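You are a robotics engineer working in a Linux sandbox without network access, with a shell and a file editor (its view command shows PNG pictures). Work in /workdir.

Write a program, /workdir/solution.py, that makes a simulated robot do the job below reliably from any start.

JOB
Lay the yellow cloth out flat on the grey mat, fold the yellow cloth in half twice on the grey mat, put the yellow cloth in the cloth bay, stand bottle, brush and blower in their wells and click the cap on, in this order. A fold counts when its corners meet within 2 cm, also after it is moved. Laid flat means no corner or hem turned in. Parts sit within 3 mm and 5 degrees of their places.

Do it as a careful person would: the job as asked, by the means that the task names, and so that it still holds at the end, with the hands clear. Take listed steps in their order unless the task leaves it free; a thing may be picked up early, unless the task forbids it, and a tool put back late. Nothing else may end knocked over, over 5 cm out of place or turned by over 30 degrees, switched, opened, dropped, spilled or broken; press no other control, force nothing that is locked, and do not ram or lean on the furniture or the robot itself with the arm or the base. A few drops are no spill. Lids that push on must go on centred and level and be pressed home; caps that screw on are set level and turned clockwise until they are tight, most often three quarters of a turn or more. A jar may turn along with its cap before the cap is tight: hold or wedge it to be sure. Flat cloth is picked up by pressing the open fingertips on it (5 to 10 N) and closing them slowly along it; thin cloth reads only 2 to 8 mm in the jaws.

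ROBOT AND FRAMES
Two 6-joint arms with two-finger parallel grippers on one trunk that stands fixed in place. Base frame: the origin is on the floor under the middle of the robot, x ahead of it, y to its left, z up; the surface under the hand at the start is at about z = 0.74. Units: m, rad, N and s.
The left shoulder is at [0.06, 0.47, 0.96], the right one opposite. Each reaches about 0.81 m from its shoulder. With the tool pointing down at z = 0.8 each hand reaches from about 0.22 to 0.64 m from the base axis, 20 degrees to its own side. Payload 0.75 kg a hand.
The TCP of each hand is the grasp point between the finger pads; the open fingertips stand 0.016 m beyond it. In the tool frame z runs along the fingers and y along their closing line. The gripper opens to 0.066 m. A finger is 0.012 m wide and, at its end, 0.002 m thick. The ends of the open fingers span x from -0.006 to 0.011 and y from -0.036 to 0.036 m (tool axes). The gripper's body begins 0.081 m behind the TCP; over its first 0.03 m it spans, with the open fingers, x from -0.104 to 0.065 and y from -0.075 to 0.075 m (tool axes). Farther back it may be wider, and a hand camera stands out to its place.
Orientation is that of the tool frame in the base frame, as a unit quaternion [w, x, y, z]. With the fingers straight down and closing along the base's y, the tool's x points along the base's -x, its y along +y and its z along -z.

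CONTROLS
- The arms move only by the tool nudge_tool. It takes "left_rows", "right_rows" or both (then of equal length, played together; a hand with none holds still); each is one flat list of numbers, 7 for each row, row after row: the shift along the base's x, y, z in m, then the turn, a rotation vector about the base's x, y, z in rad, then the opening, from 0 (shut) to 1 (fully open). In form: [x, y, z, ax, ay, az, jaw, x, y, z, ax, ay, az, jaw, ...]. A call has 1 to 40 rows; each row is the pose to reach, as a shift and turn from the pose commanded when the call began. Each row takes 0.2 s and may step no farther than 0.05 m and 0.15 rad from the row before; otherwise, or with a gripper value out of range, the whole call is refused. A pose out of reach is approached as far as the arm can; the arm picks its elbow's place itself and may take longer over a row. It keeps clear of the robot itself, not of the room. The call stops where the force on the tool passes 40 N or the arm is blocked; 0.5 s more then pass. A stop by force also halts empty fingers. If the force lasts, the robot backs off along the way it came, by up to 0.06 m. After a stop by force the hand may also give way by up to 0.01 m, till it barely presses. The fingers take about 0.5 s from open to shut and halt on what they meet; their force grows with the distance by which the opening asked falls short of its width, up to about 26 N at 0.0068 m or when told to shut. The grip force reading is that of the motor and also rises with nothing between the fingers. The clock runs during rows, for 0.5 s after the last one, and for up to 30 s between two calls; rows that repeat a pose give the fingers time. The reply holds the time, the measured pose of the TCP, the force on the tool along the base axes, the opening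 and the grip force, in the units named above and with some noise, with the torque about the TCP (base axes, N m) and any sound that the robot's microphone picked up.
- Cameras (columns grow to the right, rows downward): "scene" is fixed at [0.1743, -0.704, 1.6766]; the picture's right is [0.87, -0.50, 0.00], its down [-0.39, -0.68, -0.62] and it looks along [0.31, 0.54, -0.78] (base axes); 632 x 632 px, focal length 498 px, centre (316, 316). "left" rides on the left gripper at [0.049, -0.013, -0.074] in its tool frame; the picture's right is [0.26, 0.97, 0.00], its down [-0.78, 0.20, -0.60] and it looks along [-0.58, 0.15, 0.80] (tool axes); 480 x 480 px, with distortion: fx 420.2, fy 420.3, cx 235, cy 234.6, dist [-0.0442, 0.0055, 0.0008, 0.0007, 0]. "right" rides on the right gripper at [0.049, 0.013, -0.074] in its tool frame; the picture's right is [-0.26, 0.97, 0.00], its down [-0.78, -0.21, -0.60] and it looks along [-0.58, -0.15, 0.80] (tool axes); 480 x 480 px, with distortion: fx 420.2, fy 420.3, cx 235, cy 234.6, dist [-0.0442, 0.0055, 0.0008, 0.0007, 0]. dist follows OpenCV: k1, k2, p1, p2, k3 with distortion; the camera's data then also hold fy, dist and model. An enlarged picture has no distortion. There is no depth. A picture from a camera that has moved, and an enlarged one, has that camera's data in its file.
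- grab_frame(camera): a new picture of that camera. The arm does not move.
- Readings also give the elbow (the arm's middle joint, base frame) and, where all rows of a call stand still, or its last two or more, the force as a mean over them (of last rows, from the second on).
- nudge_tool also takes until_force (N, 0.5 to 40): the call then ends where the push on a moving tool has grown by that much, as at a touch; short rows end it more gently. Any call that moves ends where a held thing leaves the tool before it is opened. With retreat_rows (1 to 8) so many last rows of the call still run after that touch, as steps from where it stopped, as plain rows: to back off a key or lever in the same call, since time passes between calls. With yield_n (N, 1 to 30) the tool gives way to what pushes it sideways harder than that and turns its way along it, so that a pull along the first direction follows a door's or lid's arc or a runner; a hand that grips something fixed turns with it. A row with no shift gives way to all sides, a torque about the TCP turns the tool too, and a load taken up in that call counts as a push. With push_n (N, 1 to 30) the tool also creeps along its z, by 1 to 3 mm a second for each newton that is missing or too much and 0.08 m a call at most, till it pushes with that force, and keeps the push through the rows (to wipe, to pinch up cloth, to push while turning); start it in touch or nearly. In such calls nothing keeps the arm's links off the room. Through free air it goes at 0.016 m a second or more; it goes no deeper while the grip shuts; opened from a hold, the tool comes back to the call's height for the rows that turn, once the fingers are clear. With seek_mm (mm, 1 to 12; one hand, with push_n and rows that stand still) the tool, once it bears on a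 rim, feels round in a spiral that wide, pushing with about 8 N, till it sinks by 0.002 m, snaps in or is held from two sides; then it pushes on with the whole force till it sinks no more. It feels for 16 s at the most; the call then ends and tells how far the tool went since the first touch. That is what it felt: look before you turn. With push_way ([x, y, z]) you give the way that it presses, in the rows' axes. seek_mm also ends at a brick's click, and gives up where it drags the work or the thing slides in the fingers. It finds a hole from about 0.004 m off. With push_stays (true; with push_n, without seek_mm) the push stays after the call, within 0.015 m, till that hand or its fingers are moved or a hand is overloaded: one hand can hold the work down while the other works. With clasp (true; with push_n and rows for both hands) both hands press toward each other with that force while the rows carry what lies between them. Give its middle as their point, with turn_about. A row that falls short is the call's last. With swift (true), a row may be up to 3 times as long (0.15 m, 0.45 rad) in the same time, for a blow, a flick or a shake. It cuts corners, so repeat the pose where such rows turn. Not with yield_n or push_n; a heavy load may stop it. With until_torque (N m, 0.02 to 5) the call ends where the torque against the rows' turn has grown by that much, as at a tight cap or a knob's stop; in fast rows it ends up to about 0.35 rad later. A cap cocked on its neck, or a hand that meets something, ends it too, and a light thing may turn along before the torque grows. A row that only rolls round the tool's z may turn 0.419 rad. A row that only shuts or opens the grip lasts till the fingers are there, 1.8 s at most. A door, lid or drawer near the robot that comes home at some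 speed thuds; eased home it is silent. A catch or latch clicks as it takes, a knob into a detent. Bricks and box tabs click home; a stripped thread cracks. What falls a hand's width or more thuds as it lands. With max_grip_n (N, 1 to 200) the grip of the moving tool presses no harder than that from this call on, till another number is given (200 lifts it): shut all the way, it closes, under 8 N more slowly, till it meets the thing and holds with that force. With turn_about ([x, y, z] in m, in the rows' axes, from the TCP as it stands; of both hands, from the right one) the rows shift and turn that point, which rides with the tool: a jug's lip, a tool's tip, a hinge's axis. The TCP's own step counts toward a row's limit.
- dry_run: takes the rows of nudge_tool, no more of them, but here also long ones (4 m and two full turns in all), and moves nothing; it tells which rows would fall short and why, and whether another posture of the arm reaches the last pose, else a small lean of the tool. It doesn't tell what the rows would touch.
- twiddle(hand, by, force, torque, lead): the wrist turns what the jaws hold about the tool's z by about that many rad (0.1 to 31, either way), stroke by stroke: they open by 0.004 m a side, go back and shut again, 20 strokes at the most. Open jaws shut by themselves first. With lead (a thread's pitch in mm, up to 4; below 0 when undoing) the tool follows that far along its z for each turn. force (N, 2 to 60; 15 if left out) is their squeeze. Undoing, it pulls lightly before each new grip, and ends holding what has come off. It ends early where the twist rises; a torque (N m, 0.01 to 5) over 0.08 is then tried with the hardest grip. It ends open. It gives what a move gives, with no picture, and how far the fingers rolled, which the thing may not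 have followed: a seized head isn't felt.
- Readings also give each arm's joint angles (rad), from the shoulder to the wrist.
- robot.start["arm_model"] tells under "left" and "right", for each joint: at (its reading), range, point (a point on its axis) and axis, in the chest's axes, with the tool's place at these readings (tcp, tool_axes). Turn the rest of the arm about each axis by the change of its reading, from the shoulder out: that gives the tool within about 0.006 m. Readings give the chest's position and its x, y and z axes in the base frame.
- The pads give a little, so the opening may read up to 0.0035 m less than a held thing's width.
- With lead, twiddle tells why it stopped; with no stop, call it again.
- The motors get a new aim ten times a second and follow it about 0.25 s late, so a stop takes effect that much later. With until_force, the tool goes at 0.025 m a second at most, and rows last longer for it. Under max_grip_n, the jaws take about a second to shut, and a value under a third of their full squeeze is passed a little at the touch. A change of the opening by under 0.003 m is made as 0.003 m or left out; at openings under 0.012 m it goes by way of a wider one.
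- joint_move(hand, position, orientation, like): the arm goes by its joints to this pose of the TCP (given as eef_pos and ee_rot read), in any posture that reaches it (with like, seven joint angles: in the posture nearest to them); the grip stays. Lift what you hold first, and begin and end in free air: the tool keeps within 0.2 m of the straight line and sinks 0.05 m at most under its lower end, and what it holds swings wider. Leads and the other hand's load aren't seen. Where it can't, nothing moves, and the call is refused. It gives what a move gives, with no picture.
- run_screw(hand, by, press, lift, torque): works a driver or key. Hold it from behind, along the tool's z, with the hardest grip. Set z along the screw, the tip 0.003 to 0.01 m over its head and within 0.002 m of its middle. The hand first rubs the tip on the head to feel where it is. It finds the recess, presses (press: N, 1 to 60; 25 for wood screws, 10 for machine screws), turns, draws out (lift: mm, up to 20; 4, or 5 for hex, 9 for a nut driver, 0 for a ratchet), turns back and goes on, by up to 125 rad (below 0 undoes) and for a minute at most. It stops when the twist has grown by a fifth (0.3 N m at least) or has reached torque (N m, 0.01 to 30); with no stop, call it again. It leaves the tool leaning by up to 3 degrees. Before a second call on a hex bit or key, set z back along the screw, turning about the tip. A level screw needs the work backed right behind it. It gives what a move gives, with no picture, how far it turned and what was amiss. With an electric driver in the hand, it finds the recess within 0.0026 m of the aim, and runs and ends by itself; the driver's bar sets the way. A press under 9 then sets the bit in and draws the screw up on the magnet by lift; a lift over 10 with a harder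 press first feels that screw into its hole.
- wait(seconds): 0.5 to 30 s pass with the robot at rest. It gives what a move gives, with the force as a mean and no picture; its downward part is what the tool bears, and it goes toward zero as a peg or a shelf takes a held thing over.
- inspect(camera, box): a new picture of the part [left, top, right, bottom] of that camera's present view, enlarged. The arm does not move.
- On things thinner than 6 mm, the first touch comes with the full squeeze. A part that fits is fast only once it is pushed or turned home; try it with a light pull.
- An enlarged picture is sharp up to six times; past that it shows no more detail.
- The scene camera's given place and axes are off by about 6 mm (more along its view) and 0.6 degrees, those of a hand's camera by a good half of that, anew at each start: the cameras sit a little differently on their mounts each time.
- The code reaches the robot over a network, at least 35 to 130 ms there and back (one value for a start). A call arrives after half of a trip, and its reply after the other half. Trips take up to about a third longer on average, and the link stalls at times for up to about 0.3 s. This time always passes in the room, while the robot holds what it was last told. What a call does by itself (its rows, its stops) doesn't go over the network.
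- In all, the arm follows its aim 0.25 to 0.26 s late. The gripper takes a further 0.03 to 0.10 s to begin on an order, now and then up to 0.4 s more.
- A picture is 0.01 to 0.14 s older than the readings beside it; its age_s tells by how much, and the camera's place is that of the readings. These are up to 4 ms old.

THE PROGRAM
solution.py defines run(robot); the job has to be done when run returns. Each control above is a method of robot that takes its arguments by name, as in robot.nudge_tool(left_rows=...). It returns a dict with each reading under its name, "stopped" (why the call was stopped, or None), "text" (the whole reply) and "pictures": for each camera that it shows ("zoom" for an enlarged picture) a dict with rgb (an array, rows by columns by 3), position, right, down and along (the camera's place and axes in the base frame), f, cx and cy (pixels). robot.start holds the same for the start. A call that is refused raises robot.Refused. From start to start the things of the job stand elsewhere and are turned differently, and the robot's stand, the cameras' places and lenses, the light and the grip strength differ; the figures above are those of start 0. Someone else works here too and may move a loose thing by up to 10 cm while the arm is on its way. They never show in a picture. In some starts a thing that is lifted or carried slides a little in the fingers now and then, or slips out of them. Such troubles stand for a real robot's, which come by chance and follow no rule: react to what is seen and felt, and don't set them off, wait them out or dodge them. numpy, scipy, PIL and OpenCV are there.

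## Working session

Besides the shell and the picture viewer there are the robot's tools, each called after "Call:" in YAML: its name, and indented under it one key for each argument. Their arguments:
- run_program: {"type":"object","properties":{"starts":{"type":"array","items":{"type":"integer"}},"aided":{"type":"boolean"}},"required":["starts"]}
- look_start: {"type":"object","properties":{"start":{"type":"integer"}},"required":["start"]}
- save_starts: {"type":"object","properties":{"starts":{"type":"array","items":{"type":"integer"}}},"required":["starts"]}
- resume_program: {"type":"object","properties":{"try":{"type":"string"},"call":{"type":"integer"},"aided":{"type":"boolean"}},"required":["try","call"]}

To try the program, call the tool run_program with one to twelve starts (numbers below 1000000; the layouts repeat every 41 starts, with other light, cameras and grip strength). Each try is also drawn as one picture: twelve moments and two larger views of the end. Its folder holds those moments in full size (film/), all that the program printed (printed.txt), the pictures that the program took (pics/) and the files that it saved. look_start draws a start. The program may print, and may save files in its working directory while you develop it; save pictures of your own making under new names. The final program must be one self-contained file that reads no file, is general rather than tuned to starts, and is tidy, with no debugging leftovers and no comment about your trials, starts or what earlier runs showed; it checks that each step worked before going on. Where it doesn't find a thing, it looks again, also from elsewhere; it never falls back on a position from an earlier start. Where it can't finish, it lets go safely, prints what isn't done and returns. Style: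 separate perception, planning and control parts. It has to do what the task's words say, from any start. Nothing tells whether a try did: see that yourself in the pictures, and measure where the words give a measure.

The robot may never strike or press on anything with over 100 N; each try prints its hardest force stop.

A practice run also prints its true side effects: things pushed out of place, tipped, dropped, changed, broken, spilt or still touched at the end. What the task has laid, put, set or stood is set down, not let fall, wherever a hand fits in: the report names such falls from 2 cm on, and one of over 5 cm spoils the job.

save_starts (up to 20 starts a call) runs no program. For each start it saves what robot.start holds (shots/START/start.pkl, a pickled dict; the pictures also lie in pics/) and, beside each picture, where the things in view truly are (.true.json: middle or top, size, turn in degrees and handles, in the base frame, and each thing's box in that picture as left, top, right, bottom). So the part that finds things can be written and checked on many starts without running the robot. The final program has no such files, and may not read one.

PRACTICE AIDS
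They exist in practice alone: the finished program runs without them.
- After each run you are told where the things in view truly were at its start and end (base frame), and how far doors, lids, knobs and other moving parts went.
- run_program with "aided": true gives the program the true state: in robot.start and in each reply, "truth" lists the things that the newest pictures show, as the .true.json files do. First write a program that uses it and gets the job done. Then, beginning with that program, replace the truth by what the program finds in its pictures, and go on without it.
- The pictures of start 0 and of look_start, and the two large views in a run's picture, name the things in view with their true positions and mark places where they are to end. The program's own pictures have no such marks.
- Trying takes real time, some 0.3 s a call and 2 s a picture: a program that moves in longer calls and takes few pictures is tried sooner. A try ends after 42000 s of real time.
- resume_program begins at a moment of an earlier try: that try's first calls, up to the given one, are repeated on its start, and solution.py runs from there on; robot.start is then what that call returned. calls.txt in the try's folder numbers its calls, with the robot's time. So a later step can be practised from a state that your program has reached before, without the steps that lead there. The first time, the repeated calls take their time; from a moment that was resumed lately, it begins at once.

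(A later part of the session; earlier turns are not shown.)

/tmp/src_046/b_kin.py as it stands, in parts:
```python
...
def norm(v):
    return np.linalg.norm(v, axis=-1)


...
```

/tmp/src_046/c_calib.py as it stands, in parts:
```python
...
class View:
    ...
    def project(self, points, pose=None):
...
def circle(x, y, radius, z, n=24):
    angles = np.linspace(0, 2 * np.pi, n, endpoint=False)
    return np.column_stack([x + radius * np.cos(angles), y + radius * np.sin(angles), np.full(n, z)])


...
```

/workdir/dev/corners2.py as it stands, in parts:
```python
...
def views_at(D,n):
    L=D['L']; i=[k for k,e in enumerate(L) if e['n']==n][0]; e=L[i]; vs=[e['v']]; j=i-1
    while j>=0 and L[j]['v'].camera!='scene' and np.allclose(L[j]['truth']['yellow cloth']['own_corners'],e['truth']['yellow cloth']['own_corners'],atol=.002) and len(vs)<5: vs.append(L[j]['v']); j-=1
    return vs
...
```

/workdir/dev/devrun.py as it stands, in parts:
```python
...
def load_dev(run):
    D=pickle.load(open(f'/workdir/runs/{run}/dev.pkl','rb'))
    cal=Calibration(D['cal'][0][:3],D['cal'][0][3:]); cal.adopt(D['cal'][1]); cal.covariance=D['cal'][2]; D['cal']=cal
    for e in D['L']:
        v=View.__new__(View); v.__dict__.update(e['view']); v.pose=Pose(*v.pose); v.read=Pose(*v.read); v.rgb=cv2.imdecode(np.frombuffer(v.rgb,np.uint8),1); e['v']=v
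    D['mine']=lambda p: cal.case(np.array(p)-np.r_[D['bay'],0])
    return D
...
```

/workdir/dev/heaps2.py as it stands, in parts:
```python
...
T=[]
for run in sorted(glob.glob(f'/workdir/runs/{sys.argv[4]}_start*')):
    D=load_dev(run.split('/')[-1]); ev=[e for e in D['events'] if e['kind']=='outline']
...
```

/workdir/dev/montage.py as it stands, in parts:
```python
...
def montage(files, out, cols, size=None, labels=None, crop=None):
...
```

View /tmp/c.png

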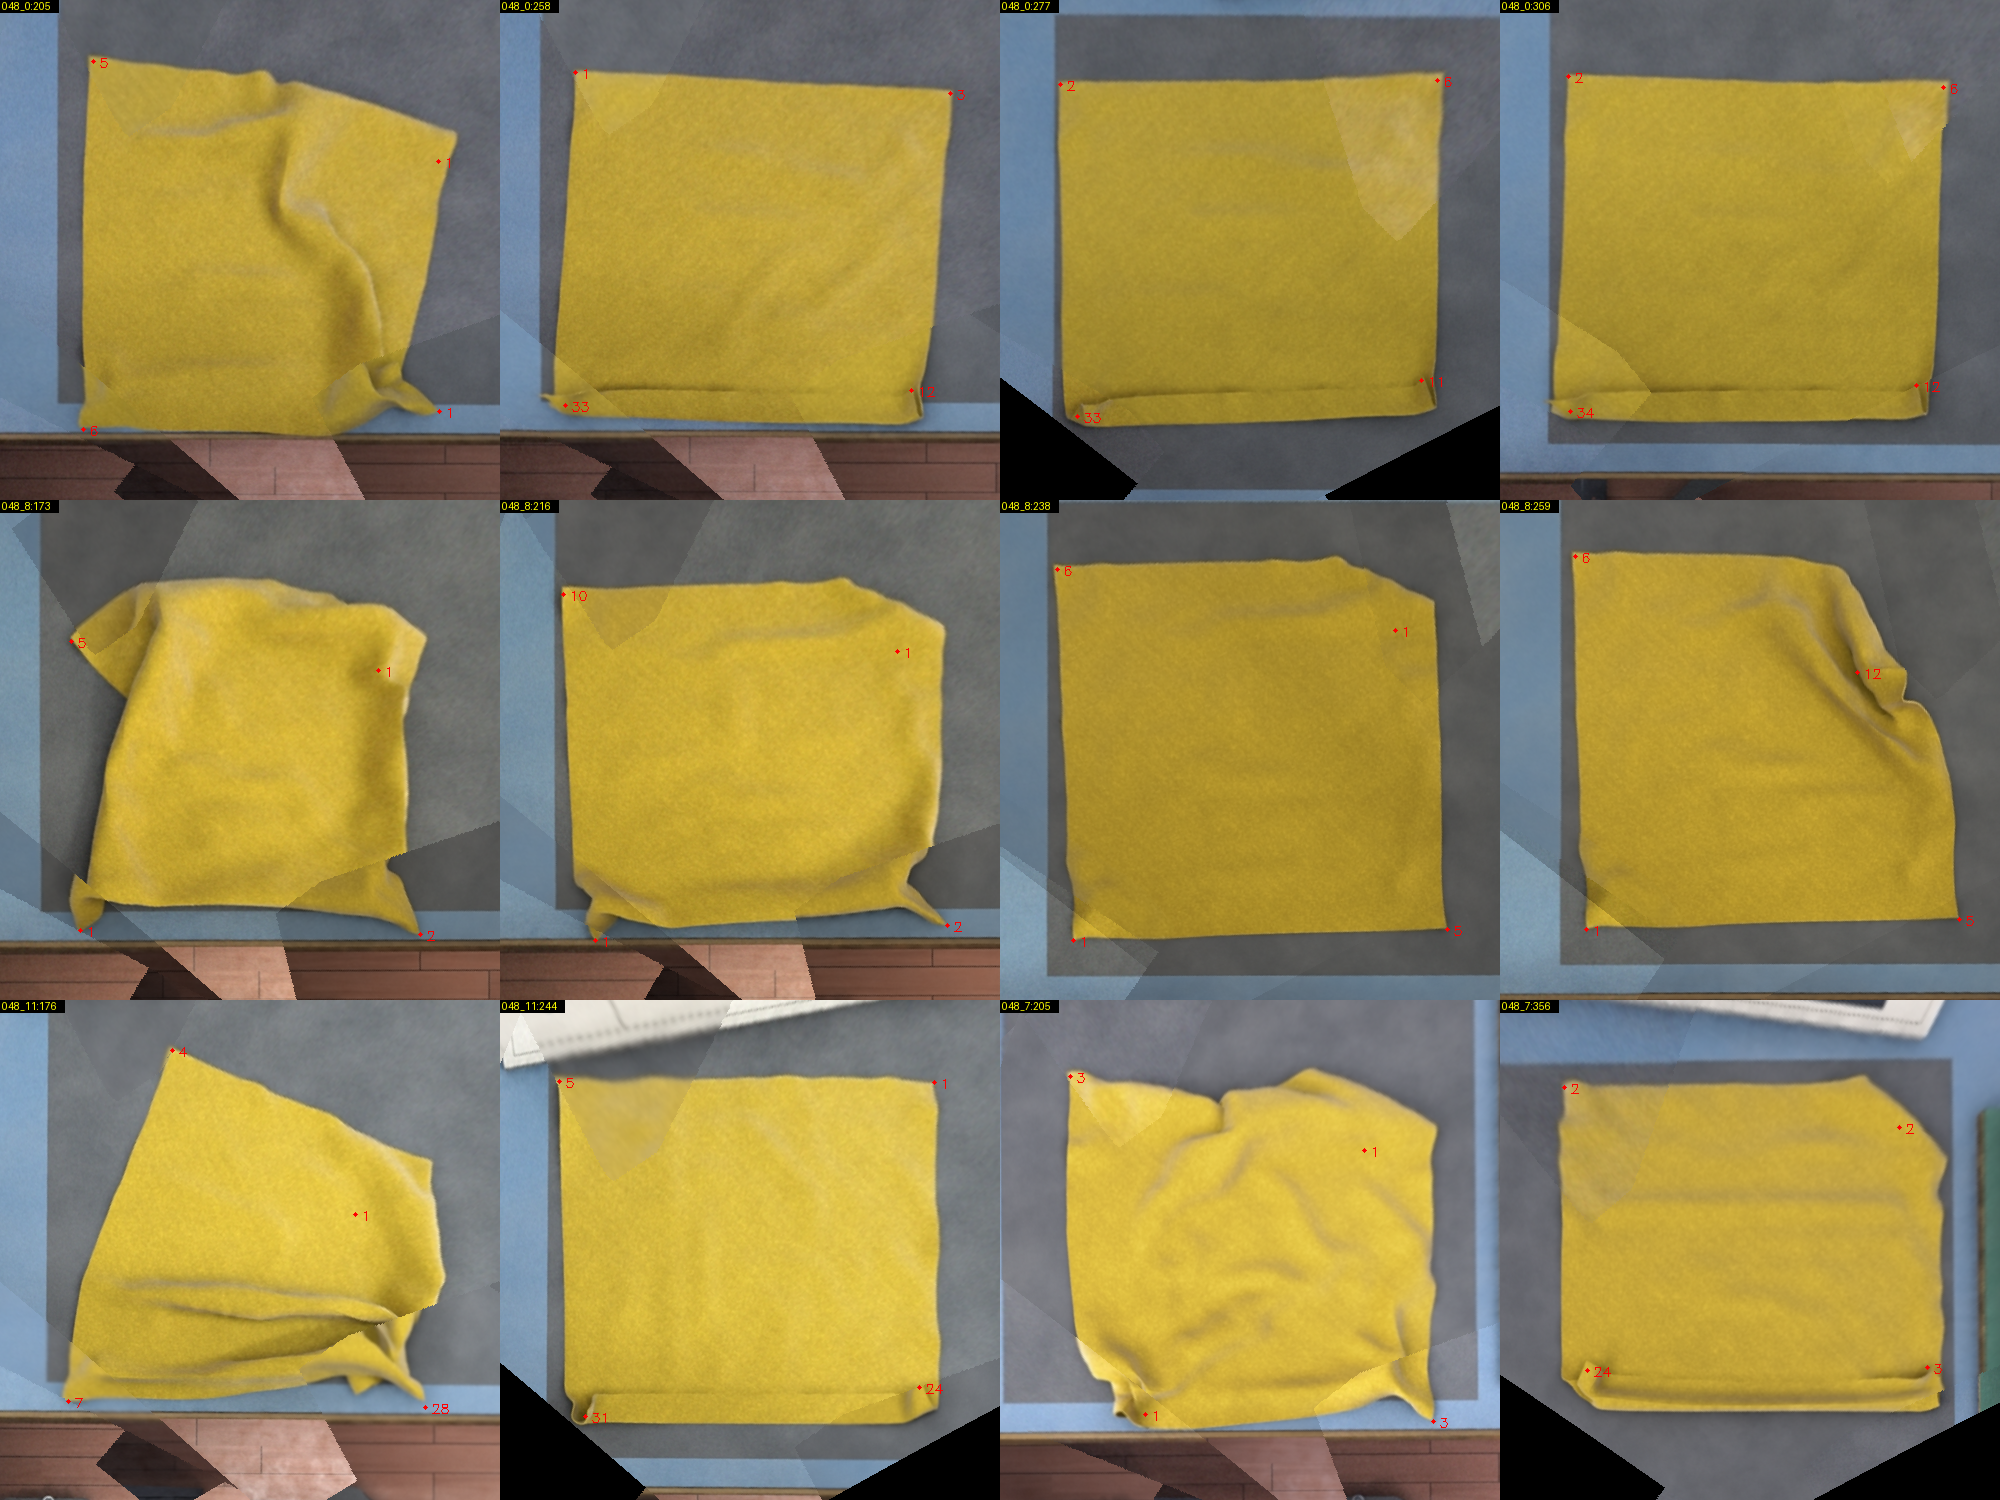

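```bash
cd /workdir/dev; cat > hangs.py <<'EOF'
"""python hangs.py out cols size batch which: scene zooms while hanging"""
from corners2 import *
T=[]
for run in sorted(glob.glob(f'/workdir/runs/{sys.argv[4]}_start*')):
    D=load_dev(run.split('/')[-1]); L=[e for e in D['L'] if e['v'].camera=='scene' and e['stage']=='spread' and np.array(e['truth']['yellow cloth']['own_corners'])[:,2].max()>.95]
    for i in eval(sys.argv[5]):
        if i>=len(L): continue
        e=L[i]; C=D['mine'](e['truth']['yellow cloth']['own_corners']); img=np.ascontiguousarray(e['v'].rgb.copy())
        for k,p in enumerate(e['v'].project(C)): cv2.circle(img,tuple(int(x) for x in p),4,(255,0,0),-1); cv2.putText(img,str(k),(int(p[0])+6,int(p[1])),0,.8,(255,0,0),2)
        T.append((img,'%s %.0f %s'%(run.split('start')[-1],e['clock'],r3(norm(C-np.roll(C,-1,0))))))
montage([t[0] for t in T],sys.argv[1],int(sys.argv[2]),int(sys.argv[3]),[t[1] for t in T])
EOF
python hangs.py /tmp/h.png 4 420 048 "[0]"
```

```text
(no output)
```

View /tmp/h.png

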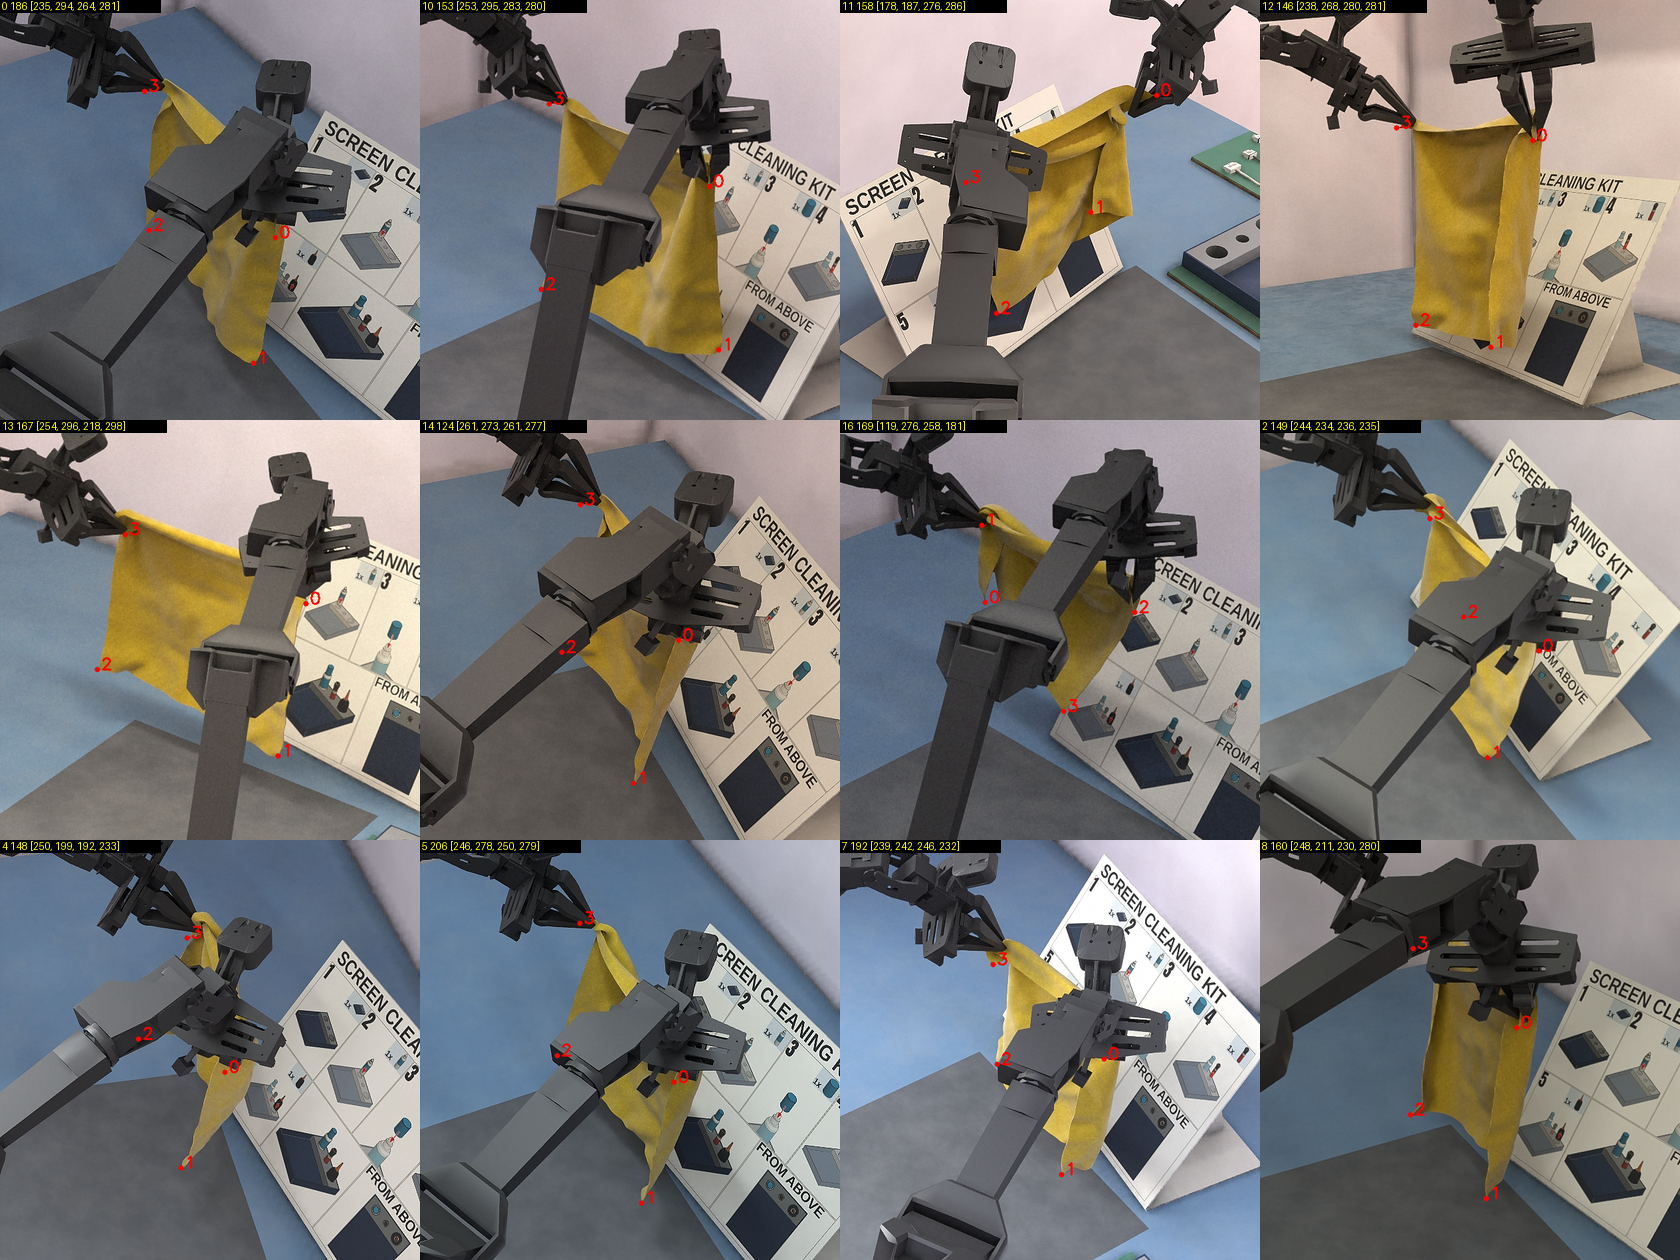

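```bash
cd /workdir; wc -l src/*.py dev/*.py; ls runs | tail -15
```

```text
    57 src/a_head.py
   180 src/b_kin.py
   458 src/c_calib.py
   179 src/d_cloth.py
   353 src/e_parts.py
   155 src/k_plan.py
   358 src/l_plan_cloth.py
   111 src/l_plan_parts.py
   219 src/m_control.py
   463 src/n_cloth.py
   273 src/o_parts.py
    49 src/p_survey.py
   103 dev/base.py
    22 dev/corners.py
    18 dev/corners2.py
   126 dev/devrun.py
    92 dev/edges.py
   196 dev/exp.py
    11 dev/hangs.py
    13 dev/heaps.py
    14 dev/heaps2.py
    18 dev/job029.py
    84 dev/jobs.py
   120 dev/jobs_old.py
    21 dev/lib.py
    52 dev/mock.py
    16 dev/montage.py
    14 dev/pdata.py
     6 dev/pics.py
    14 dev/runner.py
     8 dev/seq.py
    29 dev/sheet.py
    11 dev/shots.py
     5 dev/show.py
    18 dev/story.py
     9 dev/sub.py
    17 dev/summ.py
    16 dev/t_c.py
    17 dev/t_cal.py
    23 dev/t_cloth.py
    19 dev/t_f1.py
     8 dev/t_f2.py
    12 dev/t_find.py
    57 dev/t_fing.py
    20 dev/t_fit.py
    43 dev/t_geo.py
    23 dev/t_hand.py
    14 dev/t_hand2.py
    18 dev/t_hand3.py
    23 dev/t_kin.py
    46 dev/t_kin2.py
    28 dev/t_kin3.py
    14 dev/t_lay.py
    22 dev/t_p2.py
    26 dev/t_parts.py
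    29 dev/t_pplan.py
    34 dev/t_reach.py
    19 dev/t_rel.py
    23 dev/t_sag.py
    19 dev/t_skew.py
    12 dev/t_sq.py
    20 dev/t_st.py
    19 dev/vis.py
  4496 total
047_start39
047_start6
047_start9
048_start0
048_start10
048_start11
048_start12
048_start13
048_start14
048_start16
048_start2
048_start4
048_start5
048_start7
048_start8
```

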